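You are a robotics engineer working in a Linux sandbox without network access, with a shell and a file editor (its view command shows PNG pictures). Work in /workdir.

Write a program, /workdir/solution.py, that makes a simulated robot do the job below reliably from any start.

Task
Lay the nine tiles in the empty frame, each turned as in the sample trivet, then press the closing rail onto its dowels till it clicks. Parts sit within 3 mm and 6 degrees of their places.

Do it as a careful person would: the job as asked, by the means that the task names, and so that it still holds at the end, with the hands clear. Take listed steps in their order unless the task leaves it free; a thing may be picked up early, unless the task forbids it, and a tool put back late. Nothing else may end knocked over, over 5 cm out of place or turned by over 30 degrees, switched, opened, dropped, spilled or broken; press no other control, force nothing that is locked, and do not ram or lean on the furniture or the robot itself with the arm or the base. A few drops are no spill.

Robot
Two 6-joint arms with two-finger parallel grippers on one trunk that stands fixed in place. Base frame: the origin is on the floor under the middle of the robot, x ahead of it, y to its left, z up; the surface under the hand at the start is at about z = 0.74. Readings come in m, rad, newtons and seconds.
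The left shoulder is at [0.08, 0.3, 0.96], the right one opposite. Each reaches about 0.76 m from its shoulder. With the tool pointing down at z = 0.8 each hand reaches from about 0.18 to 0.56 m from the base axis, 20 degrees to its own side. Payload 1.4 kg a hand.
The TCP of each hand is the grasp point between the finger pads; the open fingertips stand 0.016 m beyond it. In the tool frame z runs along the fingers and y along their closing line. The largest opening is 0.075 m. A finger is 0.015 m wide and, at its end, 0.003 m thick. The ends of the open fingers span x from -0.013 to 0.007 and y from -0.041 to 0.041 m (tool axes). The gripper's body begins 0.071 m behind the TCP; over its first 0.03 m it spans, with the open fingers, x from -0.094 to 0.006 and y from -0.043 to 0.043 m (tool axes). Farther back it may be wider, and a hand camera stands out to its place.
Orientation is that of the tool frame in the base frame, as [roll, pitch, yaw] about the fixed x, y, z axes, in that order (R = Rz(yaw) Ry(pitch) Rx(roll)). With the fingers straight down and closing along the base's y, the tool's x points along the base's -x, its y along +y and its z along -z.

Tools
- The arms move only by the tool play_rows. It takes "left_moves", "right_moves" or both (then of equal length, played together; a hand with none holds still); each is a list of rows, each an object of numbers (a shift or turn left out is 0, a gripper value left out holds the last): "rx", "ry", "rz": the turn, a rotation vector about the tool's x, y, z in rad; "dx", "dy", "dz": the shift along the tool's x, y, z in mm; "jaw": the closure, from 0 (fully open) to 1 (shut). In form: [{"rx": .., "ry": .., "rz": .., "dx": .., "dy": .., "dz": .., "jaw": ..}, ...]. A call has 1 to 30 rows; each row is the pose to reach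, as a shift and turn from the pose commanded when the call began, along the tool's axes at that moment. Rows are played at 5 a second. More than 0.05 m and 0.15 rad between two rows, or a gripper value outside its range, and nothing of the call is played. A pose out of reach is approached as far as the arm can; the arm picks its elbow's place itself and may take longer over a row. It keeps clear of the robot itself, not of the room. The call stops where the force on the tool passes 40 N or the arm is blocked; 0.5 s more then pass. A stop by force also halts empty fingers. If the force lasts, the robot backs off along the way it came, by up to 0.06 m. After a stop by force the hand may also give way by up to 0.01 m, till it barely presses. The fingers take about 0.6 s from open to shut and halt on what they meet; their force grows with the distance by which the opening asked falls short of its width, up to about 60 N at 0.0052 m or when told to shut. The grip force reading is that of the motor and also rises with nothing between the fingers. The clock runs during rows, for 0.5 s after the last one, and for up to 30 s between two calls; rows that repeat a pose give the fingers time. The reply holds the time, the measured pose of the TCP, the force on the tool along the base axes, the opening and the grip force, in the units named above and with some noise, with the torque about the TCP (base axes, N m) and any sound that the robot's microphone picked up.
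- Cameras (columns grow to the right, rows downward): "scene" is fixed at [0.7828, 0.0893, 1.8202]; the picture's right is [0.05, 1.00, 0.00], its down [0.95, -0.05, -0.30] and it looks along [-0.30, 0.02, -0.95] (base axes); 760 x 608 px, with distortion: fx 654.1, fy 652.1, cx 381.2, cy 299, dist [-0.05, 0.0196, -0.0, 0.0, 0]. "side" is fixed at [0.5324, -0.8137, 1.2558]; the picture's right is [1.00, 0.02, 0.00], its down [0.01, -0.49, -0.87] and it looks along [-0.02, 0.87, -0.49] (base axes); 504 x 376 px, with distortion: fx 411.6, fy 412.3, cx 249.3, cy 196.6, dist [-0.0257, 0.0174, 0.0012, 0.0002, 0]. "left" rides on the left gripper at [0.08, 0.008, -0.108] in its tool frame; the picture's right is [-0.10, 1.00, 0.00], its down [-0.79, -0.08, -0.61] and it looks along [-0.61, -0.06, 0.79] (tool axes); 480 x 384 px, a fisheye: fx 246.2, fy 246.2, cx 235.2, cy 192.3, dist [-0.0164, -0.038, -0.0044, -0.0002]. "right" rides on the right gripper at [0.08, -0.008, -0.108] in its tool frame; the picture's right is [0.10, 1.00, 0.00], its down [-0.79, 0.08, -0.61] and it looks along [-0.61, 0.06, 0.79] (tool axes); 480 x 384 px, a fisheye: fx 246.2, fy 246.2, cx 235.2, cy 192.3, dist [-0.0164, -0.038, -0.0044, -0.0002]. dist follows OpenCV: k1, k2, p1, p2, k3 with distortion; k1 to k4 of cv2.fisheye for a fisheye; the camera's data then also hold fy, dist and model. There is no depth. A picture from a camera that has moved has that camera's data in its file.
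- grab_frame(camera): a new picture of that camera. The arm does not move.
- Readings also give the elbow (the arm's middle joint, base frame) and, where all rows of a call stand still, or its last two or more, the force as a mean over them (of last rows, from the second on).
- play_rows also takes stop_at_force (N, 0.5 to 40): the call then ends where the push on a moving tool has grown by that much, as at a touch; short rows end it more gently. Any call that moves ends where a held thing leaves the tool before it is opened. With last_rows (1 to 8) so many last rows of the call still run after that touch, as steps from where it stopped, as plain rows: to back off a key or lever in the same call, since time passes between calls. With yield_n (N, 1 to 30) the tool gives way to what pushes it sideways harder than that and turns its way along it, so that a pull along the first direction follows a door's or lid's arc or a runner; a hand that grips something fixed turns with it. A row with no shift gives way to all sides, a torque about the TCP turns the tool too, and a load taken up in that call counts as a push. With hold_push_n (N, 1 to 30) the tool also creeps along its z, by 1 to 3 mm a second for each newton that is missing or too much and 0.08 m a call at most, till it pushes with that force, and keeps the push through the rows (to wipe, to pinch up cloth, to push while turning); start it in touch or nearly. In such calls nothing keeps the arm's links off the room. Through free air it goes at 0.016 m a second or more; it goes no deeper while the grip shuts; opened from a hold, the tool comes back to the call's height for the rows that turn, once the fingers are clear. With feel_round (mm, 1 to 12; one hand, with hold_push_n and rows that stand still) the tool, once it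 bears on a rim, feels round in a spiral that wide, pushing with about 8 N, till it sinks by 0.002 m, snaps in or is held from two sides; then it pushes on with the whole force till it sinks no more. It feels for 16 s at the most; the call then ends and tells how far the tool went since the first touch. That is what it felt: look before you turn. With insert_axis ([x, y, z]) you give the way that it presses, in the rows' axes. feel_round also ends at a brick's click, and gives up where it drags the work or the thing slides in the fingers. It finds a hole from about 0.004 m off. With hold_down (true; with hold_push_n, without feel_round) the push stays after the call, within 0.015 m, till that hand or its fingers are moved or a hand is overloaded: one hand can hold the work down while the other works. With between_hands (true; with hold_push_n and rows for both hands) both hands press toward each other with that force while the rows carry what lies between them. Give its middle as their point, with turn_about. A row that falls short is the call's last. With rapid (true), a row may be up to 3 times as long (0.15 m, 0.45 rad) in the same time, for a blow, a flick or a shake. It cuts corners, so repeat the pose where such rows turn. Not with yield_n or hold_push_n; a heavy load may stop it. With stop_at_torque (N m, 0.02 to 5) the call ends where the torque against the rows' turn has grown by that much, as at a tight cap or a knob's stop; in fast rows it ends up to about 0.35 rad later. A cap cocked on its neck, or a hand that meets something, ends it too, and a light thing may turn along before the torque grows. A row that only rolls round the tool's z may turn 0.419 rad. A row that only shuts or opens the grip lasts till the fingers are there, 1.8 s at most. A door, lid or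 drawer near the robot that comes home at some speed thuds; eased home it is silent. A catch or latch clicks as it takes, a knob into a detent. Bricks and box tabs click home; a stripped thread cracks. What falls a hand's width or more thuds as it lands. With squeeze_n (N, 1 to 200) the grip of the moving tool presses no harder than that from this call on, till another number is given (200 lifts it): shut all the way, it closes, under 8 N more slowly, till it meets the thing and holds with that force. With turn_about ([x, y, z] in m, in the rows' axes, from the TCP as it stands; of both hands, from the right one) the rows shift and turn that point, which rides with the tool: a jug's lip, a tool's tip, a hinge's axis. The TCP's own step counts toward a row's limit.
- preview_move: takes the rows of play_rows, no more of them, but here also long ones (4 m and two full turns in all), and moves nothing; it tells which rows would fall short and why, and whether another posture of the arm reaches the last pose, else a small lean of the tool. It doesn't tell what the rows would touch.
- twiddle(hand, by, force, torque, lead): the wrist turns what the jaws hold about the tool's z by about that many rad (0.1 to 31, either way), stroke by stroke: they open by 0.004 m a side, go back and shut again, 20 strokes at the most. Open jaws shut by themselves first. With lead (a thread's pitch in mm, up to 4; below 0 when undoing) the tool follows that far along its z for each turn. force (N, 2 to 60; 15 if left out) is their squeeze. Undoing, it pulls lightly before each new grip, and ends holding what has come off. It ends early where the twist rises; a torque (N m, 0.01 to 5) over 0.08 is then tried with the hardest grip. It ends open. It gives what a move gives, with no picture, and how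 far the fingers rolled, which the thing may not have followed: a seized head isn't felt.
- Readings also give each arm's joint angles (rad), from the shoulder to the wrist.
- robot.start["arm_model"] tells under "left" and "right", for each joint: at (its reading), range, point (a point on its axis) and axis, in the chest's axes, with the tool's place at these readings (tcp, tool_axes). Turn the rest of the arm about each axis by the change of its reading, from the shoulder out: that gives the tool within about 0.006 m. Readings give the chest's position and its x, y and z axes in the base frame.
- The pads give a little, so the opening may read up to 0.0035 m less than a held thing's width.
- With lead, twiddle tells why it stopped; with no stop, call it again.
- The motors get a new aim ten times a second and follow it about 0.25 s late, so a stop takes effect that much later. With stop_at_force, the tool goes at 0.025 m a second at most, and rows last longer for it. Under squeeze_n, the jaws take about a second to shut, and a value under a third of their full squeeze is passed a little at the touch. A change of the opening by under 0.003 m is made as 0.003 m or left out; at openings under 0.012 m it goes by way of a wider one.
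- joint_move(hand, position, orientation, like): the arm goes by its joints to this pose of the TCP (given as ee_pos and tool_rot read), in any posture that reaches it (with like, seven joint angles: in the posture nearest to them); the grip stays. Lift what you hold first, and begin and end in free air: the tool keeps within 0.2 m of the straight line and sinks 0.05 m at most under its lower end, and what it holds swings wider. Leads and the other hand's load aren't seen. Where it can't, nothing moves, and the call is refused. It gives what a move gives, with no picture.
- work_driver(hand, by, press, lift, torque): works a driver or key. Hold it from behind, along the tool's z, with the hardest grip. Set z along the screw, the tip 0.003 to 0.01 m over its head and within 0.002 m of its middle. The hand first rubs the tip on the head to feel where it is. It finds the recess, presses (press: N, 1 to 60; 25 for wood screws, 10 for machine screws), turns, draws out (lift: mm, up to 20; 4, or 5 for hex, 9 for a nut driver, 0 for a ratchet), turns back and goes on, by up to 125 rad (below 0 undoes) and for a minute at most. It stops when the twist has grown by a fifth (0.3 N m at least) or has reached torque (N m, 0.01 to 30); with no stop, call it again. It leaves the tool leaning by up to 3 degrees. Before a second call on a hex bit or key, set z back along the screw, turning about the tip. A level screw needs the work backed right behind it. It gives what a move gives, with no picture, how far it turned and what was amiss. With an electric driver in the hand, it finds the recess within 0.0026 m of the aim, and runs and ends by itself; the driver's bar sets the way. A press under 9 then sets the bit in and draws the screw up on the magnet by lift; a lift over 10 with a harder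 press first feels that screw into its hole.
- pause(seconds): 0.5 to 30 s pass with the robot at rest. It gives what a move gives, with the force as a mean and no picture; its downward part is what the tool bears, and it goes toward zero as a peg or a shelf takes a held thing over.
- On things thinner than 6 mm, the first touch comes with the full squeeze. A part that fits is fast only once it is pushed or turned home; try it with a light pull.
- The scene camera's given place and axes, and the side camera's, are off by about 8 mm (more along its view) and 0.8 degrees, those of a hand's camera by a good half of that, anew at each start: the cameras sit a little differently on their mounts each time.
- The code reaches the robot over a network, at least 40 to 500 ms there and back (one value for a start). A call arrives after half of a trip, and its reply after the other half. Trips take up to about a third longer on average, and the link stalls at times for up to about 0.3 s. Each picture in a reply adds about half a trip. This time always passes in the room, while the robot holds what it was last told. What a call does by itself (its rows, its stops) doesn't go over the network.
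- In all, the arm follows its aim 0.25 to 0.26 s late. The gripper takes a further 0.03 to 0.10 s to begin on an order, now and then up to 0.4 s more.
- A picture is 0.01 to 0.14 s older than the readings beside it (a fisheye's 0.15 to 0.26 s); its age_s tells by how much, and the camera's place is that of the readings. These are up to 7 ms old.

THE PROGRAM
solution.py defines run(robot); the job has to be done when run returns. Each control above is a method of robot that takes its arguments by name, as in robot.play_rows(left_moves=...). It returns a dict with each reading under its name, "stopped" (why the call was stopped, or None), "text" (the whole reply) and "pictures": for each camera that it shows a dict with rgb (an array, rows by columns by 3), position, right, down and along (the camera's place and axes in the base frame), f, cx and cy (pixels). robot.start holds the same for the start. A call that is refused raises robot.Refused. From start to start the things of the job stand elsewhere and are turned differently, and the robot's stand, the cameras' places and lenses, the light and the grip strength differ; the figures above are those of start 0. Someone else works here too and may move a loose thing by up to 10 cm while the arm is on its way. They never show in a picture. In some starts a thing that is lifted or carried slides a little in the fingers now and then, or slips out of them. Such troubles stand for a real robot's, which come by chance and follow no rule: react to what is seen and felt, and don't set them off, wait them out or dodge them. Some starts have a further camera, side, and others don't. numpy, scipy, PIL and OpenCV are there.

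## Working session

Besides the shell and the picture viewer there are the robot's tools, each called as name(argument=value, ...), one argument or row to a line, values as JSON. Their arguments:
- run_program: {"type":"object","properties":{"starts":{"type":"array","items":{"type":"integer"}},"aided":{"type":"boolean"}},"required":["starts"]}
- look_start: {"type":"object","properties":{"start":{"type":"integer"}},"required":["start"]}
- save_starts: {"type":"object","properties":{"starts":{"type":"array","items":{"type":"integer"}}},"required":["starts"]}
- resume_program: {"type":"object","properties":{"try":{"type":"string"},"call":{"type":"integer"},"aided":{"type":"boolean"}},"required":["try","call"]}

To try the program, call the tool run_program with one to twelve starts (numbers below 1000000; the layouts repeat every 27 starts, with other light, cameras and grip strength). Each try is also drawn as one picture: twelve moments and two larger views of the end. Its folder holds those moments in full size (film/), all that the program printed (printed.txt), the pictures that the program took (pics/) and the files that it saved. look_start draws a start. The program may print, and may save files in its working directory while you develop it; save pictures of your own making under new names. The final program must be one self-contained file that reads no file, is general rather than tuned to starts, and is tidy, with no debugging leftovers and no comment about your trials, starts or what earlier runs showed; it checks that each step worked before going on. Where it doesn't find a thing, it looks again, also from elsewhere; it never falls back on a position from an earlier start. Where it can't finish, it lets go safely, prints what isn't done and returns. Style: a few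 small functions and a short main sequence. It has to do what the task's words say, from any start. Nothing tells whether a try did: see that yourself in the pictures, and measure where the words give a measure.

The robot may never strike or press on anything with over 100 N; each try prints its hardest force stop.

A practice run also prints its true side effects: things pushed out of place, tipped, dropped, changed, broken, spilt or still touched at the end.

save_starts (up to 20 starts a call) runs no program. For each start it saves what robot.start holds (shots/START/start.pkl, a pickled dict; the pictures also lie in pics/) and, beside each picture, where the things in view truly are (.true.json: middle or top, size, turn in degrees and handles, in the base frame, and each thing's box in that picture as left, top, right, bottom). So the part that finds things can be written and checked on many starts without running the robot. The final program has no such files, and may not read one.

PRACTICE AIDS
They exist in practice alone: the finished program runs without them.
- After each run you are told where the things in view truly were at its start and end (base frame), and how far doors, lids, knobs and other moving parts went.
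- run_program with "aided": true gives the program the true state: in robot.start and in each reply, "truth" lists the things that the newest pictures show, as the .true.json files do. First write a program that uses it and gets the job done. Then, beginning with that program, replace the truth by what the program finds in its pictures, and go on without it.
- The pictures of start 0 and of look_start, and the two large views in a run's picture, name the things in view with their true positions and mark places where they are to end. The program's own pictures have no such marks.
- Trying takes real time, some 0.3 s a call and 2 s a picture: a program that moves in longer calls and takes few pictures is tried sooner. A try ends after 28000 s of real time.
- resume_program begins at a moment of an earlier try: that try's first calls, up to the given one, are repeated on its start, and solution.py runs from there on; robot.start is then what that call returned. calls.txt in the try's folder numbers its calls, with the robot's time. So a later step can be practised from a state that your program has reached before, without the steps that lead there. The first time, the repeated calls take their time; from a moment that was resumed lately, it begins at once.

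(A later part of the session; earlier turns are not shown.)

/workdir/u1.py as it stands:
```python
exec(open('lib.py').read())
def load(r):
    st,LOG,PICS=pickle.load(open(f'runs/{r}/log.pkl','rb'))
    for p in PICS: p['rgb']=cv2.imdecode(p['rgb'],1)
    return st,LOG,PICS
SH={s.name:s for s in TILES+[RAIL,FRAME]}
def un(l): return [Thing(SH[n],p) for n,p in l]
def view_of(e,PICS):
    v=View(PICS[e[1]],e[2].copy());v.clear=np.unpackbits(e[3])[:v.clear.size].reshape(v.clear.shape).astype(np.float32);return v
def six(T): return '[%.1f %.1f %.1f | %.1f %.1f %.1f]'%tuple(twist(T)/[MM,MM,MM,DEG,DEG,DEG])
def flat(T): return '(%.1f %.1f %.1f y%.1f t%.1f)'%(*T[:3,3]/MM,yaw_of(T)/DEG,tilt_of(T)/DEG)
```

```bash
cd /workdir && cat src/g_*.py
```

```text
# ---------------------------------------------------------------- looking with a hand

# How near the hand has to get to a pose, along and about the base axes.
ROUGH = np.array([1.5 * MM, 1.5 * MM, 1.6 * MM, 2 * DEG, 2 * DEG, 1.5 * DEG])
FINE = np.array([0.7 * MM, 0.7 * MM, 1.3 * MM, 1.2 * DEG, 1.2 * DEG, 0.6 * DEG])
LENGTHWISE = np.array([0.7 * MM, 1.5 * MM, 1.4 * MM, 2 * DEG, 2 * DEG, 1.2 * DEG])
OVER_DOWELS = np.array([0.7 * MM, 0.7 * MM, 1.5 * MM, 0.7 * DEG, 1.5 * DEG, 0.35 * DEG])

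# How far a fit may shift and turn a thing.
IN_GRIP = np.array([0.01, 0.01, 0.005, 0.1, 0.1, 0.05])
AT_KNOWN_DEPTH = np.array([0.005, 0.002, 1e-5, 1e-4, 0.05, 0.03])
ON_A_DOWEL = np.array([0.15 * MM, 0.003, 0.002, 0.005, 0.02, 0.03])


def anchor(arm, view, known, seen):
    """Puts the arm's and the view's pose right, so that what was seen lies at its known pose."""
    error = known @ inv(seen)
    view.pose = error @ view.pose
    arm.correct(error @ arm.pose)


def see_frame(table, arm, view):
    """Finds the frame in a hand's view and takes the hand's pose from it."""
    for half, swing in ((15 * MM, 3 * DEG), (0.12, 25 * DEG)):
        seen = locate(view, table.frame, (), table.laid_things(), half=half, swing=swing)
        if seen is not None:
            break
    else:
        raise Failed('the frame does not show')
    if apart(seen, table.frame.pose) > 0.05 or abs(wrap(yaw_of(seen) - yaw_of(table.frame.pose))) > 9 * DEG:
        table.frame.pose = level(seen, TABLE + FLOOR)
    anchor(arm, view, table.frame.pose, seen)


def is_near(known, seen):
    """Whether the arm's errors alone can make a thing at the known pose show at the seen one."""
    miss = np.abs(difference(known, seen))
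    return norm(miss[:2]) < 20 * MM and miss[2] < 14 * MM and norm(miss[3:5]) < 6 * DEG and miss[5] < 5 * DEG


def seek(table, view, thing, half, swing):
    """A loose thing's pose in a hand's view, or None. It can be neither under the table nor where a laid tile is."""
    def is_possible(pose):
        return (apply(pose, thing.shape.points)[:, 2].min() > TABLE - 20 * MM
                and all(norm(pose[:3, 3] - tile.pose[:3, 3]) > 6 * MM for tile in table.laid_tiles()))

    found = (one for way in table.ways_to_lie(thing)
             for one in fits(view, way, table.things(thing), half=half, swing=swing))
    return best_of((one for one in found if is_possible(one[0])), thing.shape.agreement)


def see_loose(table, arm, thing):
    """Finds a loose thing with the hand's camera and takes the hand's pose from it, if it lies as the map says."""
    view = arm.view()
    seen = seek(table, view, thing, 25 * MM, 8 * DEG)
    if seen is None:
        table.loose.remove(thing)
        table.misses.append(thing.pose)
        table.find_loose(view)
        raise Failed(f'the {thing.shape.name} does not lie where it was')
    if is_near(thing.pose, seen):
        anchor(arm, view, thing.pose, seen)
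    else:
        thing.pose = seen


def see_held(table, step, view):
    """Measures how the thing sits in the fingers, and leaves it out of the view."""
    held = Thing(step.thing.shape, step.arm.pose @ inv(step.grip))
    seen = locate(view, held, table.things(step.thing), half=12 * MM, swing=0,
                  slack=AT_KNOWN_DEPTH if step.rested else IN_GRIP)
    if seen is None:
        raise Failed(f'the {held.shape.name} does not show in the fingers')
    step.grip = inv(seen) @ step.arm.pose
    view.hide_thing(Thing(held.shape, seen))


def look_while_holding(table, step):
    """The held thing's pose in the frame's axes, from a new picture."""
    view = step.arm.view()
    see_held(table, step, view)
    see_frame(table, step.arm, view)
    return inv(table.frame.pose) @ step.arm.pose @ inv(step.grip)


def view_of_frame(table, arm):
    view = arm.view()
    see_frame(table, arm, view)
    return view


def highest_corner(shape, pose, goal):
    """How far the highest corner of a thing's top is above its goal."""
    low, high = shape.boxes[0][:2]
    return apply(inv(goal) @ pose, list(itertools.product((low[0], high[0]), (low[1], high[1]), [0])))[:, 2].max()


def take_in(table, view, thing, cells):
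    """Measures a thing on the frame. It counts as put in if it is on a dowel, or lies flat in one of the cells."""
    others = table.things(thing)
    for half, swing in ((14 * MM, 6 * DEG), (40 * MM, 25 * DEG)):
        seen = seek(table, view, thing, half, swing)
        if seen is not None:
            break
    else:
        return False
    thing.pose, flat = seen, table.resting(thing.shape, seen)
    if thing.shape is RAIL and off_seat(inv(table.frame.pose) @ seen).mean() < 8.5 * MM:
        thing.pose = fit(view, Thing(RAIL, above(table.frame.pose @ RAIL_SEAT, MM)), others, slack=ON_A_DOWEL)[0]
        cells = [None]
    elif thing.shape is not RAIL and highest_corner(thing.shape, seen, flat) < 4.5 * MM:
        thing.pose = fit(view, Thing(thing.shape, flat), others, slack=FLAT, scales=(1.4, 1, 1))[0]
        cells = [cell for cell in cells if table.suits(thing, cell)]
    else:
        cells = []
    if cells:
        table.adopt(thing, cells[0])
    return bool(cells)


def see_laid(table, arm, *cells):
    """Measures the tiles of these cells. One that does not lie in its cell counts as loose again."""
    view = view_of_frame(table, arm)
    for cell in cells:
        tile = table.laid.pop(cell).moved(table.frame.pose)
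        table.loose.append(tile)
        if not take_in(table, view, tile, [cell]):
            raise Failed(f'the {tile.shape.name} does not lie in its cell')


def see_rail(table, arm):
    """How far the rail is from home. If it is on neither dowel, it counts as loose again."""
    view, rail = view_of_frame(table, arm), table.rail.moved(table.frame.pose)
    table.rail = None
    table.loose.append(rail)
    if not take_in(table, view, rail, []) or off_seat(table.rail.pose).max() > COCKED:
        raise Failed('the rail is not on both its dowels')
    return off_seat(table.rail.pose).max()


def face_frame(table, arms, y=0.0):
    """Brings a hand in front of the frame, so that its camera looks in at y between the fingers. Gives that arm."""
    choices = [tips_at(-0.13, -0.06, lean) for lean in DEG * np.array([5, 15, -5, 25])]
    arm, grip = reaching(table, arms, choices, shift(y=y))
    park(*(other for other in arms if other is not arm))
    arm.set_gap(OPENING)
    approach(arm, table.frame.pose @ shift(y=y) @ grip)
    return arm


def inspect(table, arms):
    """Looks closely at all that strays on the frame and, once nothing can cover them, at the foremost tiles."""
    for thing in table.strays():
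        arm = face_frame(table, arms, 0.8 * (inv(table.frame.pose) @ thing.pose)[1, 3])
        take_in(table, view_of_frame(table, arm), thing, table.open_cells())
    if table.is_clear() and (table.disturbed or not table.open_cells()):
        if table.laid:
            see_laid(table, face_frame(table, arms), *table.foremost())
        table.disturbed = False


# ---------------------------------------------------------------- moving things

def approach(arm, goal):
    """Goes to the goal by way of the free air over the table."""
    arm.move(above(arm.pose, max(0, 0.86 - arm.pose[2, 3])), above(goal, max(0, 0.84 - goal[2, 3])), goal)


def park(*arms):
    for arm in arms:
        pose = shift(0.23, 0.44 * np.sign(arm.base[1]), 0.97) @ pointing(0)
        if not arm.is_at(pose, 20 * ROUGH):
            approach(arm, pose)


def tip_over(table, step):
    """Lays a rail that is held on its edge on its face: leans it past its balance on a free spot and draws off."""
    arm = step.arm
    for spot, yaw, lean in itertools.product(free_spots(table, step.thing), (0, 30, 60), (48, -48)):
        tool = above(spot, 5 * MM) @ turn(z=yaw * DEG) @ turn(x=lean * DEG) @ step.grip
        clear = tool @ shift(z=-LIFT)
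        if arm.reaches(tool, above(tool, LIFT), clear) and hand_room(table, tool, 20 * MM, step.thing) > 0:
            arm.move(above(arm.pose, LIFT), above(tool, LIFT), tool)
            arm.set_gap(24 * MM)
            arm.move(clear)
            step.thing.pose = spot @ turn(z=yaw * DEG)
            return


def grasp(table, step):
    """Shuts the fingers, and tells from their opening whether they have the thing."""
    step.arm.set_gap(0, squeeze_n=30)
    if step.thing.shape is RAIL and step.arm.holds(RAIL_ON_EDGE):
        tip_over(table, step)
        raise Failed('the rail stood on its edge')
    if not step.arm.holds(step.thing.shape):
        raise Failed(f'the fingers did not close on the {step.thing.shape.name}')


def pick(table, step):
    """Looks at a loose thing from close by, takes it and lifts it."""
    arm, thing = step.arm, step.thing
    gaps = thing.shape.width + MM * np.array([24, 18, 14, 10])
    gap = next((g for g in gaps if hand_room(table, thing.pose @ step.grip, g, thing) > 6 * MM), gaps[-1])
    arm.set_gap(OPENING)
    approach(arm, above(thing.pose @ step.grip, LIFT))
    see_loose(table, arm, thing)
    arm.move(above(thing.pose @ step.grip, 15 * MM))
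    see_loose(table, arm, thing)
    arm.set_gap(gap)
    arm.settle(above(thing.pose @ step.grip, 13 * MM), ROUGH)
    arm.settle(thing.pose @ step.grip, ROUGH * [1, 1, 0.7, 1, 1, 1])
    if not arm.is_at(thing.pose @ step.grip, 2 * ROUGH):
        raise Failed(f'the fingers did not get down beside the {thing.shape.name}')
    grasp(table, step)
    arm.load = step
    arm.move(above(arm.pose, LIFT))
    see_held(table, step, arm.view())


def release(table, step, play):
    """Opens the fingers by play and lifts them off the thing."""
    step.thing.pose = table.resting(step.thing.shape, step.arm.pose @ inv(step.grip))
    step.arm.load = None
    step.arm.set_gap(step.thing.shape.width + play)
    step.arm.move(above(step.arm.pose, LIFT))


def put_down(table, step):
    """Carries a thing to a spot on the table."""
    if not step.arm.load:
        pick(table, step)
    step.arm.move(above(step.goal @ step.grip, LIFT))
    step.arm.move(above(step.goal @ step.grip, 9 * MM), above(step.goal @ step.grip, -3 * MM), free=False)
    release(table, step, 14 * MM)


def drag(table, step):
    """Slides a thing along with closed fingertips, which press on a tile or hook behind the rail."""
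    arm, thing = step.arm, step.thing
    table.tried.append((arm, thing.pose @ step.grip))
    arm.set_gap(0, squeeze_n=10)
    approach(arm, above(thing.pose @ step.grip, 30 * MM))
    see_loose(table, arm, thing)
    arm.move(above(thing.pose @ step.grip, 10 * MM))
    see_loose(table, arm, thing)
    arm.settle(above(thing.pose @ step.grip, 5 * MM), 1.5 * ROUGH)
    sink = (0, 0, -9 * MM) if thing.shape is RAIL else (-8 * MM, 0, -18 * MM)
    press = shift(*apply(turn(z=arm.bearing(thing.pose)), sink))
    start, end = (press @ pose @ step.grip for pose in (thing.pose, step.goal))
    arm.move(start, *(shift(*part * (end - start)[:3, 3]) @ start for part in (1 / 3, 2 / 3, 1)), free=False)
    arm.move(above(arm.pose, LIFT))
    thing.pose = step.goal


def hover(table, step, height, tolerance):
    """Brings the held thing exactly over its goal in the frame."""
    for _ in range(6):
        look_while_holding(table, step)
        goal = above(table.frame.pose @ step.goal, height) @ step.grip
        if step.arm.is_at(goal, 1.3 * tolerance):
            return
        step.arm.settle(goal, tolerance)


def lower_into(table, step, clearance, depth, enough, tolerance):
    """Lowers the held thing from its clearance to a depth over its goal, and tries anew where it lands on a rim."""
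    arm = step.arm
    arm.move(above(table.frame.pose @ step.goal @ step.grip, LIFT - FLOOR))
    for _ in range(8):
        hover(table, step, clearance, tolerance)
        goal = above(table.frame.pose @ step.goal, depth) @ step.grip
        arm.move(goal)
        for _ in range(3):
            if arm.pose[2, 3] > goal[2, 3] + 1.2 * MM:
                arm.nudge(goal, tolerance)
        if highest_corner(step.thing.shape, look_while_holding(table, step), step.goal) < enough:
            return
        arm.move(above(goal, clearance - depth + 2 * MM))
    raise Failed(f'the {step.thing.shape.name} does not go in')


def lay_tile(table, step):
    """Lowers a tile into the frame. An outer one is also slid back to its row's line."""
    pick(table, step)
    lower_into(table, step, 14 * MM, 0.4 * MM, 4 * MM, ROUGH if step.cell[1] else FINE)
    if step.cell[1]:
        step.goal = shift(ROW_STOPS[step.cell[0]] + 0.5 * MM - step.goal[0, 3]) @ step.goal
        step.arm.settle(table.frame.pose @ step.goal @ step.grip, LENGTHWISE)
        hover(table, step, 0, LENGTHWISE)
    release(table, step, 8 * MM)
    table.adopt(step.thing, step.cell)
    see_laid(table, step.arm, step.cell)


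def push_home(table, step):
    """Pushes a laid tile with two fingertips toward the back wall, till it is in line with its row."""
    arm, stop = step.arm, ROW_STOPS[step.cell[0]]

    def tile_at():
        return table.laid[step.cell].pose[:3, 3]

    def behind(x):
        return table.frame.pose @ shift(x, tile_at()[1], THICK) @ step.grip

    def pushed_to():
        return (inv(table.frame.pose) @ arm.pose @ inv(step.grip))[0, 3]

    arm.set_gap(24 * MM)
    approach(arm, above(behind(tile_at()[0] - 9 * MM), 18 * MM))
    see_laid(table, arm, step.cell)
    arm.settle(above(behind(tile_at()[0] - 7 * MM), 10 * MM), ROUGH)
    arm.settle(behind(tile_at()[0] - 6 * MM), ROUGH)
    slack = 0.0
    table.pushes.append(step.cell)
    for number in range(8):
        x = tile_at()[0]
        if table.shortfall(step.cell) < (0.6 if number else 0) * MM:
            break
        if x < stop - 10 * MM:
            arm.move(behind(stop - 5 * MM + slack))
        else:
            arm.nudge(behind(stop + slack), LENGTHWISE)
        tile_at()[0] = max(x, pushed_to() - slack)
        see_laid(table, arm, step.cell)
        if tile_at()[0] > x + 1.5 * MM or pushed_to() - tile_at()[0] > slack:
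            slack = pushed_to() - tile_at()[0]
    arm.move(shift(-8 * MM, 0, 4 * MM) @ arm.pose, shift(-10 * MM, 0, LIFT) @ arm.pose)
    see_laid(table, arm, step.cell)


def spread_row(table, step):
    """Opens the fingers between a row's outer tiles, which sets both against the walls."""
    arm, cells = step.arm, [(step.cell[0], 1), (step.cell[0], -1)]
    arm.set_gap(14 * MM)
    approach(arm, above(table.frame.pose @ step.grip, 20 * MM))
    see_laid(table, arm, *cells)
    arm.settle(above(table.frame.pose @ step.grip, 11 * MM), ROUGH)
    arm.settle(table.frame.pose @ step.grip, ROUGH * [1.5, 0.7, 0.8, 1, 1, 1])
    for gap in (36 * MM, 43 * MM, 49 * MM, 30 * MM):
        arm.set_gap(gap)
    arm.move(above(arm.pose, LIFT))
    for cell in cells:
        table.laid[cell].pose[1, 3] = cell[1] * PITCH
    see_laid(table, arm, *cells)


def rest_on_tiles(table, step):
    """Rests the held rail on the tiles, which levels it in the fingers and tells how deep they hold it.

    Fingers that hold it deep would meet the tiles before the dowels enter, so they take it anew, higher up.
    """
    arm, rest = step.arm, shift(18 * MM, 0, THICK) @ step.goal
    for regrips_left in (2, 1, 0):
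        step.rested = False
        arm.move(above(table.frame.pose @ rest @ step.grip, 12 * MM))
        look_while_holding(table, step)
        arm.move(above(table.frame.pose @ rest @ step.grip, -4 * MM), free=False)
        lying = level(look_while_holding(table, step), rest[2, 3])
        step.grip, step.rested = inv(table.frame.pose @ lying) @ arm.pose, True
        if grip_depth(step.grip) < 4.3 * MM or not regrips_left:
            break
        step.grip = above(step.grip, grip_depth(step.grip) - 2.5 * MM)
        arm.set_gap(27 * MM)
        arm.settle(table.frame.pose @ lying @ step.grip, ROUGH * [1, 1, 0.6, 1, 1, 1])
        grasp(table, step)
    arm.move(above(table.frame.pose @ rest @ step.grip, 8 * MM))


def set_rail(table, step):
    """Dabs the rail down over the dowels till both holes take them."""
    arm = step.arm
    pick(table, step)
    bearing = arm.bearing(table.frame.pose @ step.goal) - yaw_of(table.frame.pose)
    step.goal = shift(*apply(turn(z=bearing), (-0.8 * MM, 0, 0))) @ step.goal
    for number in range(16):
        if number % 4 == 0:
            rest_on_tiles(table, step)
        hover(table, step, 15 * MM, OVER_DOWELS)
        goal = above(table.frame.pose @ step.goal, 3.5 * MM) @ step.grip
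        arm.move(goal, free=False)
        if off_seat(look_while_holding(table, step)).max() < 8.5 * MM:
            release(table, step, 30 * MM)
            step.thing.pose = above(table.frame.pose @ RAIL_SEAT, 2 * MM)
            table.adopt(step.thing, None)
            return
        arm.move(above(goal, 14 * MM))
    raise Failed('the rail does not go onto its dowels')


def swing_rail(table, step):
    """Swings the rail's high end to and fro between half-open fingers, so that it drops onto its dowel."""
    arm = step.arm
    arm.set_gap(44 * MM)
    approach(arm, above(table.frame.pose @ step.grip, 15 * MM))
    view_of_frame(table, arm)
    arm.settle(table.frame.pose @ step.grip, ROUGH)
    arm.set_gap(27 * MM)
    for x in (4, 8, 0, -4, -8, 0):
        arm.settle(table.frame.pose @ shift(x * MM) @ step.grip, ROUGH)
    arm.move(above(arm.pose, LIFT))
    table.rail.pose = above(RAIL_SEAT, 2 * MM)


def press_rail(table, step):
    """Presses on the rail with open fingers, harder each time, till it clicks."""
    arm = step.arm
    arm.set_gap(60 * MM)
    approach(arm, above(table.frame.pose @ step.grip, 35 * MM))
    see_rail(table, arm)
    for force in (21, 26, 30):
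        arm.settle(above(table.frame.pose @ step.grip, 10 * MM), ROUGH)
        start = arm.joints
        arm.play([arm.aim] * 28, hold_push_n=force)
        table.clicked |= any(sound in arm.reading['text'] for sound in ('snap', 'click'))
        arm.jump(start)
        arm.move(above(table.frame.pose @ step.grip, 35 * MM))
        if see_rail(table, arm) < 2 * MM and table.clicked:
            table.closed = True
            return
    raise Failed('the rail does not click home')
```

```bash
cd /workdir && cat src/h_*.py src/z_*.py
```

```text
# ---------------------------------------------------------------- the job

LOOKOUTS = [(0.34, 0.3, 0), (0.3, 0.3, 60 * DEG), (0.28, 0.2, -60 * DEG), (0.36, 0.08, -10 * DEG)]  # x, y, heading
FRAME_VIEWS = [(-0.5, 0.45, 0.12), (-1.4, 0.2, 0.14), (0, 0.4, 0.18), (-1, 0.5, 0.1)]  # heading, lean, distance
MOST_STEPS, MOST_MISHAPS = 90, 16


def scene_view(robot):
    picture = robot.grab_frame(camera='scene')['pictures']['scene']
    return View(picture, camera_pose(picture))


def views(robot, arms):
    """Views of the table: from the fixed camera and then, for as long as more are wanted, from the hands too."""
    park(*arms)
    yield scene_view(robot)
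    for arm in arms:
        side = np.sign(arm.base[1])
        for x, y, heading in LOOKOUTS:
            pose = shift(x, side * y, 0.92) @ turn(z=side * heading) @ pointing(0)
            if arm.reaches(pose):
                park(*(other for other in arms if other is not arm))
                approach(arm, pose)
                yield from [scene_view(robot), arm.view()]
        park(arm)


def calibrate(table, arm):
    """Measures how the camera sits on the hand, and lets the arm learn its errors from views of the frame."""
    toward, good_views = arm.bearing(table.frame.pose), 0
    arm.set_gap(OPENING)
    for number, (heading, lean, back) in enumerate(FRAME_VIEWS):
        pose = level(table.frame.pose, 0.85) @ turn(z=toward) @ shift(-back) @ turn(z=heading * toward) @ pointing(lean)
        for _ in range(8):
            if not arm.reaches(pose):
                pose = shift(-0.02 * np.cos(toward), -0.02 * np.sin(toward)) @ pose
        with suppress(Failed):
            approach(arm, pose)
            arm.measure_mount()
            if arm.contrast > 0.6 or number > 1:
                view_of_frame(table, arm)
                good_views += 1
        if good_views == 2:
            break
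    park(arm)


def get_ready(robot, table, arms):
    """Finds the frame, reads the sample and calibrates the arms."""
    for arm in arms:
        arm.jump(arm.joints)
    if not any(table.find_frame(view) and table.find_sample(view) for view in views(robot, arms)):
        raise Failed('the frame or the sample does not show')
    park(*arms)
    for arm in arms:
        calibrate(table, arm)


def next_step(robot, table, arms):
    """What is to do next. Before anything is fetched, the table is looked over anew."""
    step = None if table.disturbed else closing_step(table, arms) or mending_step(table, arms)
    for number, view in enumerate(() if step else views(robot, arms)):
        table.find_frame(view)
        table.find_loose(view, thorough=number > 0)
        inspect(table, arms)
        step = closing_step(table, arms) or mending_step(table, arms) or moving_step(table, arms)
        if step:
            break
    return step


def let_go(table, arm):
    """Sets down what the hand still holds, notes where a thing that it lost may lie, and takes the hand away."""
    step = arm.load
    if step:
        step.thing.pose = table.resting(step.thing.shape, arm.pose @ inv(step.grip))
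        with suppress(Failed):
            arm.move(above(arm.pose, max(0, TABLE + 0.07 - arm.pose[2, 3])))
            if arm.holds(step.thing.shape):
                spots = sorted(free_spots(table, step.thing), key=lambda spot: apart(spot, arm.pose))
                spots = [spot for spot in spots if arm.reaches(spot @ step.grip, above(spot @ step.grip, LIFT))]
                put_down(table, replace(step, goal=(spots or [step.thing.pose])[0]))
    arm.load = None
    with suppress(Failed):
        arm.set_gap(min(OPENING, arm.gap + 8 * MM))
        park(arm)
        arm.jump(arm.joints)


def do_next_step(robot, table, arms):
    """Does one step. After a mishap the hands are cleared, so that the next step can start afresh."""
    step = None
    try:
        step = next_step(robot, table, arms)
        if step is None:
            raise Failed('nothing that is needed is in sight and in reach')
        park(*(arm for arm in arms if arm is not step.arm))
        step.skill(table, step)
    except Failed as mishap:
        print(f'Trying again: {mishap}.')
        table.disturbed, table.mishaps = True, table.mishaps + 1
        if step:
            table.tried.append((step.arm, step.thing.pose @ step.grip))
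        for arm in arms:
            let_go(table, arm)


def run(robot):
    arms, table = [Arm(robot, name) for name in ('right', 'left')], Table()
    try:
        get_ready(robot, table, arms)
        for _ in range(MOST_STEPS):
            if table.clicked or table.mishaps >= MOST_MISHAPS:
                break
            do_next_step(robot, table, arms)
    except Failed as reason:
        print(f'Stopping: {reason}.')
    for arm in arms:
        let_go(table, arm)
    if not table.closed:
        print(f'Not done: the rail is not seen to be home; {len(table.laid)} of the {len(CELLS)} tiles are laid.')


# ================= development harness
import pickle,time,traceback,os
LOG=[];PICS=[];NOW=[0,0];TRUTH=[None];LIMIT=[1700]
np.set_printoptions(precision=1,suppress=True,linewidth=220)
def say(*a): print('%5.0f'%NOW[0],*a)
def six(T): return '[%.1f %.1f %.1f | %.1f %.1f %.1f]'%tuple(twist(T)/[MM,MM,MM,DEG,DEG,DEG])
def flat(T): return '(%.1f %.1f %.1f y%.1f t%.1f)'%(*T[:3,3]/MM,yaw_of(T)/DEG,tilt_of(T)/DEG)
class Spy:
    def __init__(s,r): s.r=r;s.start=r.start;s.Refused=r.Refused
    def __getattr__(s,n):
        def call(**k):
            r=getattr(s.r,n)(**k);NOW[1]+=1
            if 't' in r: NOW[0]=r['t']
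            if 'truth' in r and n=='grab_frame': TRUTH[0]=r['truth'];LOG.append(('truth',NOW[1],r['truth']))
            for c in r.get('pictures',{}).values():
                c['n']=len(PICS);PICS.append({**c,'rgb':cv2.imencode('.png',c['rgb'])[1],'t':NOW[0],'call':NOW[1]})
            if n!='grab_frame':
                extra=[l for l in r['text'].split('\n') if not l.startswith(("t:","left_","right_","chest")) and "joints allow" not in l]
                extra=[l for l in extra if not l.startswith('stops so far')]
                if extra: say('   TEXT',NOW[1],extra)
                LOG.append(('call',NOW[1],n,{a:b for a,b in r.items() if a not in('text','pictures','truth')}))
            return r
        return call
def pack(ts): return [(t.shape.name,t.pose.copy()) for t in ts]
def wrapf(name,before=None,after=None):
    f=globals()[name]
    def g(*a,**k):
        if before: before(*a,**k)
        r=f(*a,**k)
        if after: after(r,*a,**k)
        return r
    globals()[name]=g
AG=[0]
def _loc(r,view,thing,others=(),riders=(),half=15*MM,swing=6*DEG,slack=FREE,**k):
    LOG.append(('locate',view.picture['n'],view.pose.copy(),np.packbits(view.clear>0),pack([thing]),pack(others),pack(riders),half,swing,slack,r,AG[0],k))
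    say('    p%d'%view.picture['n'],thing.shape.name,'ag %.2f'%AG[0],'NOT FOUND' if r is None else six(inv(thing.pose)@r))
wrapf('locate',after=_loc)
def _seek(r,table,view,thing,half,swing): _loc(r,view,thing,table.things(thing),half=half,swing=swing)
wrapf('seek',after=_seek)
_bo=best_of
def best_of(found,least):
    L=[]
    def g():
        for f in found: L.append(f);yield f
    r=_bo(g(),least);AG[0]=next((a for p,a in L if p is r),max([0]+[a for p,a in L]));return r
def _anchor(arm,view,known,seen): LOG.append(('anchor',arm.name,arm.joints.copy(),known@inv(seen)@arm.pose,NOW[0]))
wrapf('anchor',before=_anchor)
def _step(s,robot,table,arms):
    say('MAP frame',flat(table.frame.pose),'missing',[table.missing(x) for x in TILES+[RAIL]],'call',NOW[1])
    LOG.append(('map',NOW[1],pickle.dumps((pack(table.things()),table.easel.pose,{c:(t.shape.name,t.pose) for c,t in table.laid.items()}))))
    if isinstance(s,Step): say('STEP',s.skill.__name__,s.arm.name,s.thing.shape.name,flat(s.thing.pose),'lean %.0f'%(180-tilt_of(s.grip)/DEG),'->',s.cell,flat(s.goal) if s.goal is not None else '')
wrapf('next_step',after=_step)
STATES={}
def _state(robot,table,arms):
    def name(x): return x.shape.name,x.pose.copy()
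    STATES[NOW[1]]=pickle.dumps(([{k:v for k,v in a.__dict__.items() if k not in('robot','reading','load')} for a in arms],name(table.frame),table.easel.pose,{c:(s.name,k) for c,(s,k) in table.pattern.items()},[name(x) for x in table.loose],{c:name(x) for c,x in table.laid.items()},table.rail and name(table.rail)))
    say('STATE at call',NOW[1])
    if NOW[0]>LIMIT[0]: raise Failed('dev time limit')
wrapf('do_next_step',before=_state)
def restore(robot,blob):
    A,f,e,p,lo,la,r=pickle.loads(blob);SH={s.name:s for s in TILES+[RAIL,FRAME]};arms=[]
    for d in A:
        a=Arm.__new__(Arm);a.__dict__.update(d);a.robot=robot;a.load=None;arms.append(a)
    T=lambda x:Thing(SH[x[0]],x[1])
    t=Table();t.frame=T(f);t.easel=Thing(EASEL,e);t.pattern={c:(SH[n],k) for c,(n,k) in p.items()};t.loose=[T(x) for x in lo];t.laid={c:T(x) for c,x in la.items()};t.rail=r and T(r)
    for a in arms: a.call('pause',seconds=0.5)
    return t,arms
wrapf('see_held',after=lambda r,table,step,view:say('   grip',flat(step.grip@shift(z=TIP)),'gap %.1f'%(step.arm.gap/MM),'F',step.arm.reading[step.arm.name+'_grip_force']))
wrapf('look_while_holding',after=lambda r,table,step:say('   held vs goal',(difference(r,step.goal)/[MM,MM,MM,DEG,DEG,DEG])))
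wrapf('see_laid',after=lambda r,table,arm,*cells:say('   tile',*[flat(table.laid[c].pose) for c in cells],'tips',(inv(table.frame.pose)@arm.pose@shift(z=TIP))[:3,3]/MM))
wrapf('see_rail',after=lambda r,table,arm:say('   rail',flat(table.rail.pose),'off %.1f'%(r/MM)))
def ends(p): return (apply(inv(RAIL_SEAT)@p,[(DOWEL,0,0),(-DOWEL,0,0)])[::1 if (inv(RAIL_SEAT)@p)[0,0]>0 else -1]-[(DOWEL,0,0),(-DOWEL,0,0)]).ravel()/MM
wrapf('off_seat',after=lambda r,p:say('   SEAT',ends(p),r/MM))
wrapf('find_mount',after=lambda r,p,n,g:say('mount',(r[0]-n)[:3,3]/MM,'%.2f'%r[1]))
wrapf('calibrate',after=lambda r,t,arm:say('bias',arm.bias[:3]/MM,arm.bias[3:]/DEG))
_sg=Arm.set_gap
def _set_gap(a,g,**k):
    _sg(a,g,**k)
    if 33*MM<g<52*MM: say('   gap asked %.1f got %.1f F %.1f'%(g/MM,a.gap/MM,a.reading[a.name+'_grip_force']))
Arm.set_gap=_set_gap
_run=run
def run(robot):
    try: _run(Spy(robot))
    finally: print('\n'*3+' '*1500);pickle.dump((robot.start,LOG,PICS),open('log.pkl','wb'));pickle.dump(STATES,open('states.pkl','wb'))
```

```bash
cd /workdir && grep -n -i "stopped\|STEP\|Trying" runs/025_start98/printed.txt | cut -c1-200 | head -60; cat t40.py; cat t9.py
```

```text
13:   44 STEP lay_tile left blue tile (502.8 161.2 751.0 y80.8 t0.0) lean 20 -> (1, 1) (46.0 42.5 11.0 y0.0 t0.0)
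15:Trying again: the blue tile does not lie where it was.
18:   73 STEP lay_tile right blue tile (309.8 20.0 751.0 y96.5 t0.0) lean 30 -> (1, 1) (46.0 42.5 11.0 y0.0 t0.0)
45:  120 STEP put_down left blue tile (556.0 152.0 751.0 y81.4 t0.0) lean 20 -> None (320.0 0.0 751.0 y0.1 t0.0)
52:  159 STEP lay_tile right blue tile (325.3 7.2 751.0 y-0.2 t0.0) lean 20 -> (1, -1) (46.0 -42.5 11.0 y-90.0 t0.0)
78:  195 STEP spread_row right frame (480.7 11.9 750.0 y-0.5 t0.0) lean 20 -> (1, 0) 
92:  222 STEP lay_tile right yellow tile (431.5 -177.2 751.0 y-22.0 t0.0) lean 20 -> (1, 0) (23.0 0.0 11.0 y-90.0 t0.0)
114:  261 STEP push_home left yellow tile (502.9 12.0 761.0 y-90.6 t0.0) lean 30 -> (1, 0) 
147:  298 STEP push_home left yellow tile (530.8 10.5 761.0 y-92.3 t0.0) lean 30 -> (1, 0) 
177:  325 STEP lay_tile right yellow tile (627.1 -150.1 751.0 y51.7 t0.0) lean 30 -> (0, 1) (-4.2 42.5 11.0 y0.0 t0.0)
183:Trying again: injected drop.
188:  386 STEP put_down left yellow tile (501.5 -52.3 771.7 y7.1 t8.2) lean 20 -> None (320.0 0.0 751.0 y0.1 t0.0)
201:  434 STEP push_home left blue tile (532.0 61.8 761.0 y-0.6 t0.0) lean 30 -> (1, 1) 
213:  457 STEP lay_tile left yellow tile (323.1 1.7 751.0 y-0.1 t0.0) lean 10 -> (0, 1) (-4.2 42.5 11.0 y0.0 t0.0)
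219:Trying again: injected drop.
224:  508 STEP put_down left yellow tile (436.7 118.0 763.4 y-0.5 t32.9) lean 10 -> None (320.0 0.0 751.0 y0.1 t0.0)
237:  553 STEP lay_tile left yellow tile (590.3 300.2 751.0 y140.8 t0.0) lean 20 -> (0, -1) (-4.2 -42.5 11.0 y180.0 t0.0)
267:  609 STEP lay_tile left yellow tile (319.3 0.6 751.0 y-0.0 t0.0) lean 10 -> (0, 1) (-4.2 42.5 11.0 y0.0 t0.0)
293:  643 STEP spread_row left frame (481.8 11.2 750.0 y-0.7 t0.0) lean 20 -> (0, 0) 
307:  670 STEP lay_tile left green tile (404.6 211.3 751.0 y34.7 t0.0) lean 20 -> (0, 0) (-27.2 0.0 11.0 y0.0 t0.0)
313:Trying again: injected drop.
318:  722 STEP put_down right green tile (424.7 39.5 761.0 y13.3 t0.0) lean 20 -> None (320.0 0.0 751.0 y90.1 t0.0)
331:  776 STEP lay_tile right green tile (323.4 0.2 751.0 y0.5 t0.0) lean 20 -> (0, 0) (-27.2 0.0 11.0 y-90.0 t0.0)
353:  817 STEP push_home left green tile (454.1 11.5 761.0 y-90.7 t0.0) lean 30 -> (0, 0) 
383:  861 STEP lay_tile left blue tile (452.6 331.2 751.0 y62.2 t0.0) lean 20 -> (-1, 1) (-54.3 42.5 11.0 y90.0 t0.0)
417:  910 STEP lay_tile right blue tile (451.7 -336.6 751.0 y96.6 t0.0) lean 20 -> (-1, -1) (-54.3 -42.5 11.0 y180.0 t0.0)
443:  954 STEP spread_row left frame (481.9 11.3 750.0 y-0.7 t0.0) lean 20 -> (-1, 0) 
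457:  995 STEP drag left yellow tile (705.5 254.0 751.0 y-44.6 t0.0) lean 40 -> None (583.3 298.5 751.0 y-44.6 t0.0)
462: 1028 STEP put_down left yellow tile (596.4 292.6 751.0 y-45.9 t0.0) lean 20 -> None (320.0 0.0 751.0 y-179.9 t0.0)
469: 1070 STEP lay_tile right yellow tile (328.0 4.2 751.0 y-179.2 t0.0) lean 20 -> (-1, 0) (-77.3 0.0 11.0 y90.0 t0.0)
511: 1123 STEP push_home left yellow tile (403.9 10.8 761.0 y89.7 t0.0) lean 30 -> (-1, 0) 
540: 1172 STEP put_down right rail (662.3 -290.9 751.0 y51.4 t0.0) lean 30 -> None (260.0 0.0 751.0 y90.1 t0.0)
544: 1209    TEXT 661 ['stopped in row 6 (right hand): the force on the tool passed its limit at 40 N (the readings are from after the stop); the commanded pose is now the measured one']
545:Trying again: the right arm stopped: stopped in row 6 (right hand): the force on the tool passed its limit at 40 N (the readings are from after the stop); the commanded pose is now the measured on
546: 1211    TEXT 662 ['stopped in row 5 (right hand): the force on the tool passed its limit at 40 N (the readings are from after the stop); the commanded pose is now the measured one']
554: 1229 STEP set_rail right rail (585.3 -278.4 751.0 y49.5 t0.0) lean 20 -> None (-85.0 0.0 11.0 y90.0 t0.0)
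562:Trying again: injected drop.
568: 1286 STEP put_down right rail (366.5 -77.7 752.3 y-77.7 t27.3) lean 0 -> None (260.0 0.0 751.0 y-89.9 t0.0)
570:Trying again: the rail stood on its edge.
576: 1340 STEP put_down left rail (366.8 -77.6 751.5 y-77.8 t27.6) lean 0 -> None (260.0 0.0 751.0 y0.1 t0.0)
578:Trying again: the left arm does not reach a place.
584: 1377 STEP put_down right rail (366.3 -78.1 752.8 y-77.7 t27.3) lean 10 -> None (260.0 0.0 751.0 y-89.9 t0.0)
586:Trying again: the rail stood on its edge.
592: 1431 STEP put_down right rail (366.5 -77.6 752.2 y-77.7 t27.4) lean 20 -> None (260.0 0.0 751.0 y-89.9 t0.0)
594:Trying again: the rail stood on its edge.
600: 1482 STEP put_down right rail (366.8 -78.2 752.4 y-77.7 t27.3) lean 0 -> None (360.0 -200.0 751.0 y0.1 t0.0)
602:Trying again: the rail stood on its edge.
608: 1538 STEP put_down right rail (367.3 -77.8 752.2 y-77.9 t27.4) lean 0 -> None (260.0 0.0 751.0 y-89.9 t0.0)
610:Trying again: the rail stood on its edge.
616: 1588 STEP put_down left rail (367.9 -77.6 751.6 y-77.9 t27.5) lean 10 -> None (260.0 0.0 751.0 y-89.9 t0.0)
618:Trying again: the rail stood on its edge.
624: 1630 STEP put_down right rail (368.1 -78.1 752.0 y-77.8 t27.3) lean 10 -> None (260.0 0.0 751.0 y-89.9 t0.0)
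626:Trying again: the rail stood on its edge.
632: 1681 STEP put_down right rail (367.8 -77.6 752.6 y-77.9 t27.1) lean 30 -> None (260.0 0.0 751.0 y-89.9 t0.0)
634:Trying again: the rail stood on its edge.
640: 1733 STEP put_down left rail (368.5 -77.9 752.2 y-77.7 t27.3) lean 20 -> None (260.0 0.0 751.0 y-89.9 t0.0)
642:Trying again: the rail stood on its edge.
exec(open('u1.py').read())
r=sys.argv[1];a,b=map(float,sys.argv[2:4])
st,LOG,PICS=pickle.load(open(f'runs/{r}/log.pkl','rb'))
t=0
for e in LOG:
    if e[0]=='call':
        t=e[3]['t']
        if a<=t<=b:
            d=e[3];out=[]
            for h in sys.argv[4:]:
                T=shift(*d[h+'_ee_pos']);T[:3,:3]=Rotation.from_euler('xyz',d[h+'_tool_rot']).as_matrix()
                out+=[h,apply(T,[0,0,TIP])/MM,'tilt %.0f'%(180-tilt_of(T)/DEG),np.array(d[h+'_wrist_force']),'gap %.0f'%(d[h+'_finger_gap']/MM)]
            print(e[1],'%.1f'%t,e[2],*out)
    elif e[0]=='anchor' and a<=t<=b: print('  anchor',e[1],apply(e[3],[0,0,TIP])/MM)
    elif e[0]=='truth' and a<=t<=b: print('  truth',[(x['centre'],x.get('yaw'),x.get('tilt')) for x in e[2] if 'rail' in x['name']])
print([ (p['n'],round(p['t'])) for p in PICS if a<=p['t']<=b])
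exec(open('u3.py').read().split("if __name__")[0])
for s in map(int,sys.argv[1:]) if sys.argv[1:] else range(27):
    st,arms,tb=setup(s)
    out=[];t0=time.time()
    for i in range(45):
        step=closing_step(tb,arms) or mending_step(tb,arms) or moving_step(tb,arms)
        if not isinstance(step,Step):
            out.append('STUCK '+str([(x.shape.name[0],(x.pose[:2,3]*1e3).round()) for x in tb.loose])+str(tb.open_cells()));break
        k=step.skill.__name__
        out.append(step.arm.name[0]+dict(lay_tile='*',set_rail='=',put_down='',drag='D',push_home='p',spread_row='s',press_rail='P')[k]+'%.0f'%((180-tilt_of(step.grip)/DEG)/10))
        if k=='press_rail': break
        if k in('lay_tile','set_rail'):
            step.thing.pose=tb.frame.pose@shift(5*MM*(k=='lay_tile'))@step.goal;tb.adopt(step.thing,step.cell)
        elif k=="push_home": tb.laid[step.cell].pose[0,3]=ROW_STOPS[step.cell[0]]
        elif k=='spread_row':
            for c in(1,-1): tb.laid[step.cell[0],c].pose[1,3]=c*.0515
        else:
            if k=='drag': out.append(str((step.thing.pose[:2,3]/MM).round())+str((step.goal[:2,3]/MM).round()))
            step.thing.pose=step.goal
    print(s,len(out),' '.join(out),'%.0fs'%(time.time()-t0),flush=True)
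```

```bash
cd /workdir && for d in runs/02[2345]_*; do n=$(grep -c "arm stopped" $d/printed.txt); m=$(grep -c "Trying again" $d/printed.txt); echo $d stops=$n mishaps=$m; done
```

```text
runs/022_start17 stops=0 mishaps=0
runs/022_start2 stops=0 mishaps=0
runs/022_start21 stops=0 mishaps=0
runs/022_start23 stops=0 mishaps=0
runs/022_start48 stops=0 mishaps=0
runs/022_start5 stops=0 mishaps=0
runs/022_start7 stops=0 mishaps=0
runs/022_start75 stops=0 mishaps=0
runs/023_start100 stops=0 mishaps=0
runs/023_start101 stops=2 mishaps=2
runs/023_start102 stops=0 mishaps=0
runs/023_start103 stops=0 mishaps=0
runs/023_start105 stops=0 mishaps=1
runs/023_start107 stops=0 mishaps=0
runs/023_start84 stops=0 mishaps=0
runs/023_start86 stops=0 mishaps=0
runs/023_start87 stops=0 mishaps=0
runs/023_start91 stops=2 mishaps=2
runs/023_start94 stops=0 mishaps=0
runs/023_start98 stops=0 mishaps=1
runs/024_start103 stops=2 mishaps=10
runs/024_start105 stops=0 mishaps=6
runs/024_start107 stops=0 mishaps=16
runs/024_start54 stops=1 mishaps=8
runs/024_start55 stops=1 mishaps=6
runs/024_start56 stops=0 mishaps=16
runs/024_start61 stops=3 mishaps=14
runs/024_start68 stops=1 mishaps=5
runs/024_start72 stops=0 mishaps=16
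runs/024_start84 stops=2 mishaps=16
runs/024_start87 stops=3 mishaps=10
runs/024_start94 stops=0 mishaps=5
runs/025_start100 stops=0 mishaps=6
runs/025_start101 stops=0 mishaps=4
runs/025_start103 stops=1 mishaps=7
runs/025_start107 stops=0 mishaps=6
runs/025_start56 stops=0 mishaps=16
runs/025_start72 stops=0 mishaps=5
runs/025_start84 stops=2 mishaps=6
runs/025_start86 stops=0 mishaps=4
runs/025_start87 stops=2 mishaps=6
runs/025_start91 stops=0 mishaps=5
runs/025_start94 stops=0 mishaps=4
runs/025_start98 stops=1 mishaps=16
```

```bash
cd /workdir && for d in runs/023_start101 runs/023_start91 runs/025_start103 runs/025_start84 runs/025_start87; do echo "== $d"; grep -n -B6 "Trying again: the .* arm stopped" $d/printed.txt | cut -c1-220; done
```

```text
== runs/023_start101
338-  492 STATE at call 337
339-  499 MAP frame (476.7 57.5 750.0 y-0.5 t0.0) missing [0, 0, 0, 0] call 339
340-  499 STEP lay_tile right blue tile (430.6 -142.3 751.0 y135.9 t0.0) lean 20 -> (-1, -1) (-54.3 -42.5 11.0 y180.0 t0.0)
341-  512     p109 blue tile ag 0.93 [-2.6 2.6 -3.2 | 0.4 0.3 -0.0]
342-  514     p110 blue tile ag 0.91 [1.0 -0.2 0.5 | 0.1 0.1 0.1]
343-  521    TEXT 349 ['stopped in row 6 (right hand): the held thing left the tool; the commanded pose is now the measured one']
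344:Trying again: the right arm stopped: stopped in row 6 (right hand): the held thing left the tool; the commanded pose is now the measured one.
--
398-  621 STEP lay_tile left blue tile (551.9 408.5 751.0 y-159.2 t0.0) lean 20 -> (-1, 1) (-54.3 42.5 11.0 y90.0 t0.0)
399-  635     p127 blue tile ag 0.90 [3.7 -9.4 -6.1 | -0.5 0.1 -0.5]
400-  637     p128 blue tile ag 0.86 [-0.5 -2.5 1.3 | -0.2 -0.2 0.3]
401-  651     p129 blue tile ag 0.87 [-0.7 0.5 0.7 | -0.0 0.6 0.1]
402-  651    grip (0.8 12.5 -6.0 y-86.4 t160.0) gap 49.3 F 29.0
403-  655    TEXT 424 ['stopped in row 13 (left hand): the held thing left the tool; the commanded pose is now the measured one']
404:Trying again: the left arm stopped: stopped in row 13 (left hand): the held thing left the tool; the commanded pose is now the measured one.
== runs/023_start91
239-  582 STATE at call 272
240-  591 MAP frame (491.4 -144.5 750.0 y-0.4 t0.0) missing [0, 0, 0, 0] call 275
241-  591 STEP lay_tile right green tile (321.3 -181.3 751.0 y-89.8 t0.0) lean 20 -> (0, 0) (-27.2 0.0 11.0 y180.0 t0.0)
242-  604     p87 green tile ag 0.87 [-6.4 2.8 -1.2 | 0.3 -0.3 0.0]
243-  606     p88 green tile ag 0.84 [-0.7 -0.7 -0.1 | 0.0 -0.2 -0.1]
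244-  616    TEXT 284 ['stopped in row 6 (right hand): the held thing left the tool; the commanded pose is now the measured one']
245:Trying again: the right arm stopped: stopped in row 6 (right hand): the held thing left the tool; the commanded pose is now the measured one.
--
426- 1011 STEP set_rail right rail (412.5 -285.8 751.0 y-14.8 t0.0) lean 0 -> None (-85.0 0.0 11.0 y-90.0 t0.0)
427- 1016     p146 rail ag 0.53 NOT FOUND
428- 1016     p147 rail ag 0.88 [0.3 -2.7 3.1 | 0.8 3.2 0.1]
429- 1020     p148 rail ag 0.88 [-1.9 -0.6 -0.9 | -0.5 -0.3 -0.1]
430- 1023    gap asked 41.0 got 40.6 F 0.2
431- 1031    TEXT 478 ['stopped in row 6 (right hand): the held thing left the tool; the commanded pose is now the measured one']
432:Trying again: the right arm stopped: stopped in row 6 (right hand): the held thing left the tool; the commanded pose is now the measured one.
== runs/025_start103
379-  818 STATE at call 431
380-  826 MAP frame (487.4 67.7 750.0 y-0.4 t0.0) missing [0, 0, 0, 0] call 434
381-  826 STEP lay_tile right blue tile (637.5 -250.9 751.0 y39.2 t0.0) lean 30 -> (-1, 1) (-54.3 42.5 11.0 y90.0 t0.0)
382-  839     p136 blue tile ag 0.94 [0.8 -9.6 -2.4 | -0.7 0.9 -0.6]
383-  841     p137 blue tile ag 0.89 [-1.2 -1.7 0.1 | 0.1 0.0 -0.3]
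384-  852    TEXT 447 ['stopped in row 6 (right hand): the held thing left the tool; the commanded pose is now the measured one']
385:Trying again: the right arm stopped: stopped in row 6 (right hand): the held thing left the tool; the commanded pose is now the measured one.
== runs/025_start84
171-  430 STATE at call 217
172-  438 MAP frame (484.5 -55.0 750.0 y-0.5 t0.0) missing [0, 0, 0, 0] call 220
173-  438 STEP lay_tile right yellow tile (268.0 -58.1 751.0 y91.8 t0.0) lean 20 -> (0, 1) (-4.2 42.5 11.0 y0.0 t0.0)
174-  449     p65 yellow tile ag 0.87 [3.6 6.4 -2.3 | 0.3 -0.9 0.1]
175-  452     p66 yellow tile ag 0.82 [1.4 1.1 -0.1 | 0.1 -0.2 0.0]
176-  460    TEXT 229 ['stopped in row 6 (right hand): the held thing left the tool; the commanded pose is now the measured one']
177:Trying again: the right arm stopped: stopped in row 6 (right hand): the held thing left the tool; the commanded pose is now the measured one.
--
254-  585 STATE at call 304
255-  593 MAP frame (484.7 -55.4 750.0 y-0.4 t0.0) missing [0, 0, 0, 0] call 307
256-  593 STEP lay_tile left green tile (355.0 344.4 751.0 y40.1 t0.0) lean 20 -> (0, 0) (-27.2 0.0 11.0 y0.0 t0.0)
257-  604     p90 green tile ag 0.82 [1.1 5.2 -1.9 | 0.7 0.4 -0.4]
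258-  606     p91 green tile ag 0.75 [0.6 2.2 0.4 | 0.0 -0.2 0.3]
259-  613    TEXT 316 ['stopped in row 6 (left hand): the held thing left the tool; the commanded pose is now the measured one']
260:Trying again: the left arm stopped: stopped in row 6 (left hand): the held thing left the tool; the commanded pose is now the measured one.
== runs/025_start87
306-  665 STATE at call 372
307-  673 MAP frame (464.9 -51.3 750.0 y-0.7 t0.0) missing [0, 0, 0, 0] call 375
308-  673 STEP lay_tile left green tile (423.3 293.9 751.0 y-2.3 t0.0) lean 20 -> (0, 0) (-27.2 0.0 11.0 y0.0 t0.0)
309-  683     p109 green tile ag 0.83 [3.3 7.4 -4.1 | 1.1 0.6 0.7]
310-  685     p110 green tile ag 0.79 [0.3 0.3 -0.4 | 0.3 -0.2 0.3]
311-  692    TEXT 384 ['stopped in row 6 (left hand): the held thing left the tool; the commanded pose is now the measured one']
312:Trying again: the left arm stopped: stopped in row 6 (left hand): the held thing left the tool; the commanded pose is now the measured one.
--
482- 1059 STATE at call 578
483- 1066 MAP frame (464.8 -51.4 750.0 y-0.6 t0.0) missing [0, 0, 0, 0] call 580
484- 1066 STEP lay_tile left yellow tile (254.6 256.6 751.0 y17.5 t0.0) lean 20 -> (-1, 0) (-77.3 0.0 11.0 y90.0 t0.0)
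485- 1075     p166 yellow tile ag 0.96 [-8.8 -1.3 0.9 | 1.3 1.7 -0.1]
486- 1077     p167 yellow tile ag 0.89 [-0.9 -0.4 -0.1 | -0.1 -0.2 -0.0]
487- 1083    TEXT 588 ['stopped in row 7 (left hand): the held thing left the tool; the commanded pose is now the measured one']
488:Trying again: the left arm stopped: stopped in row 7 (left hand): the held thing left the tool; the commanded pose is now the measured one.
```

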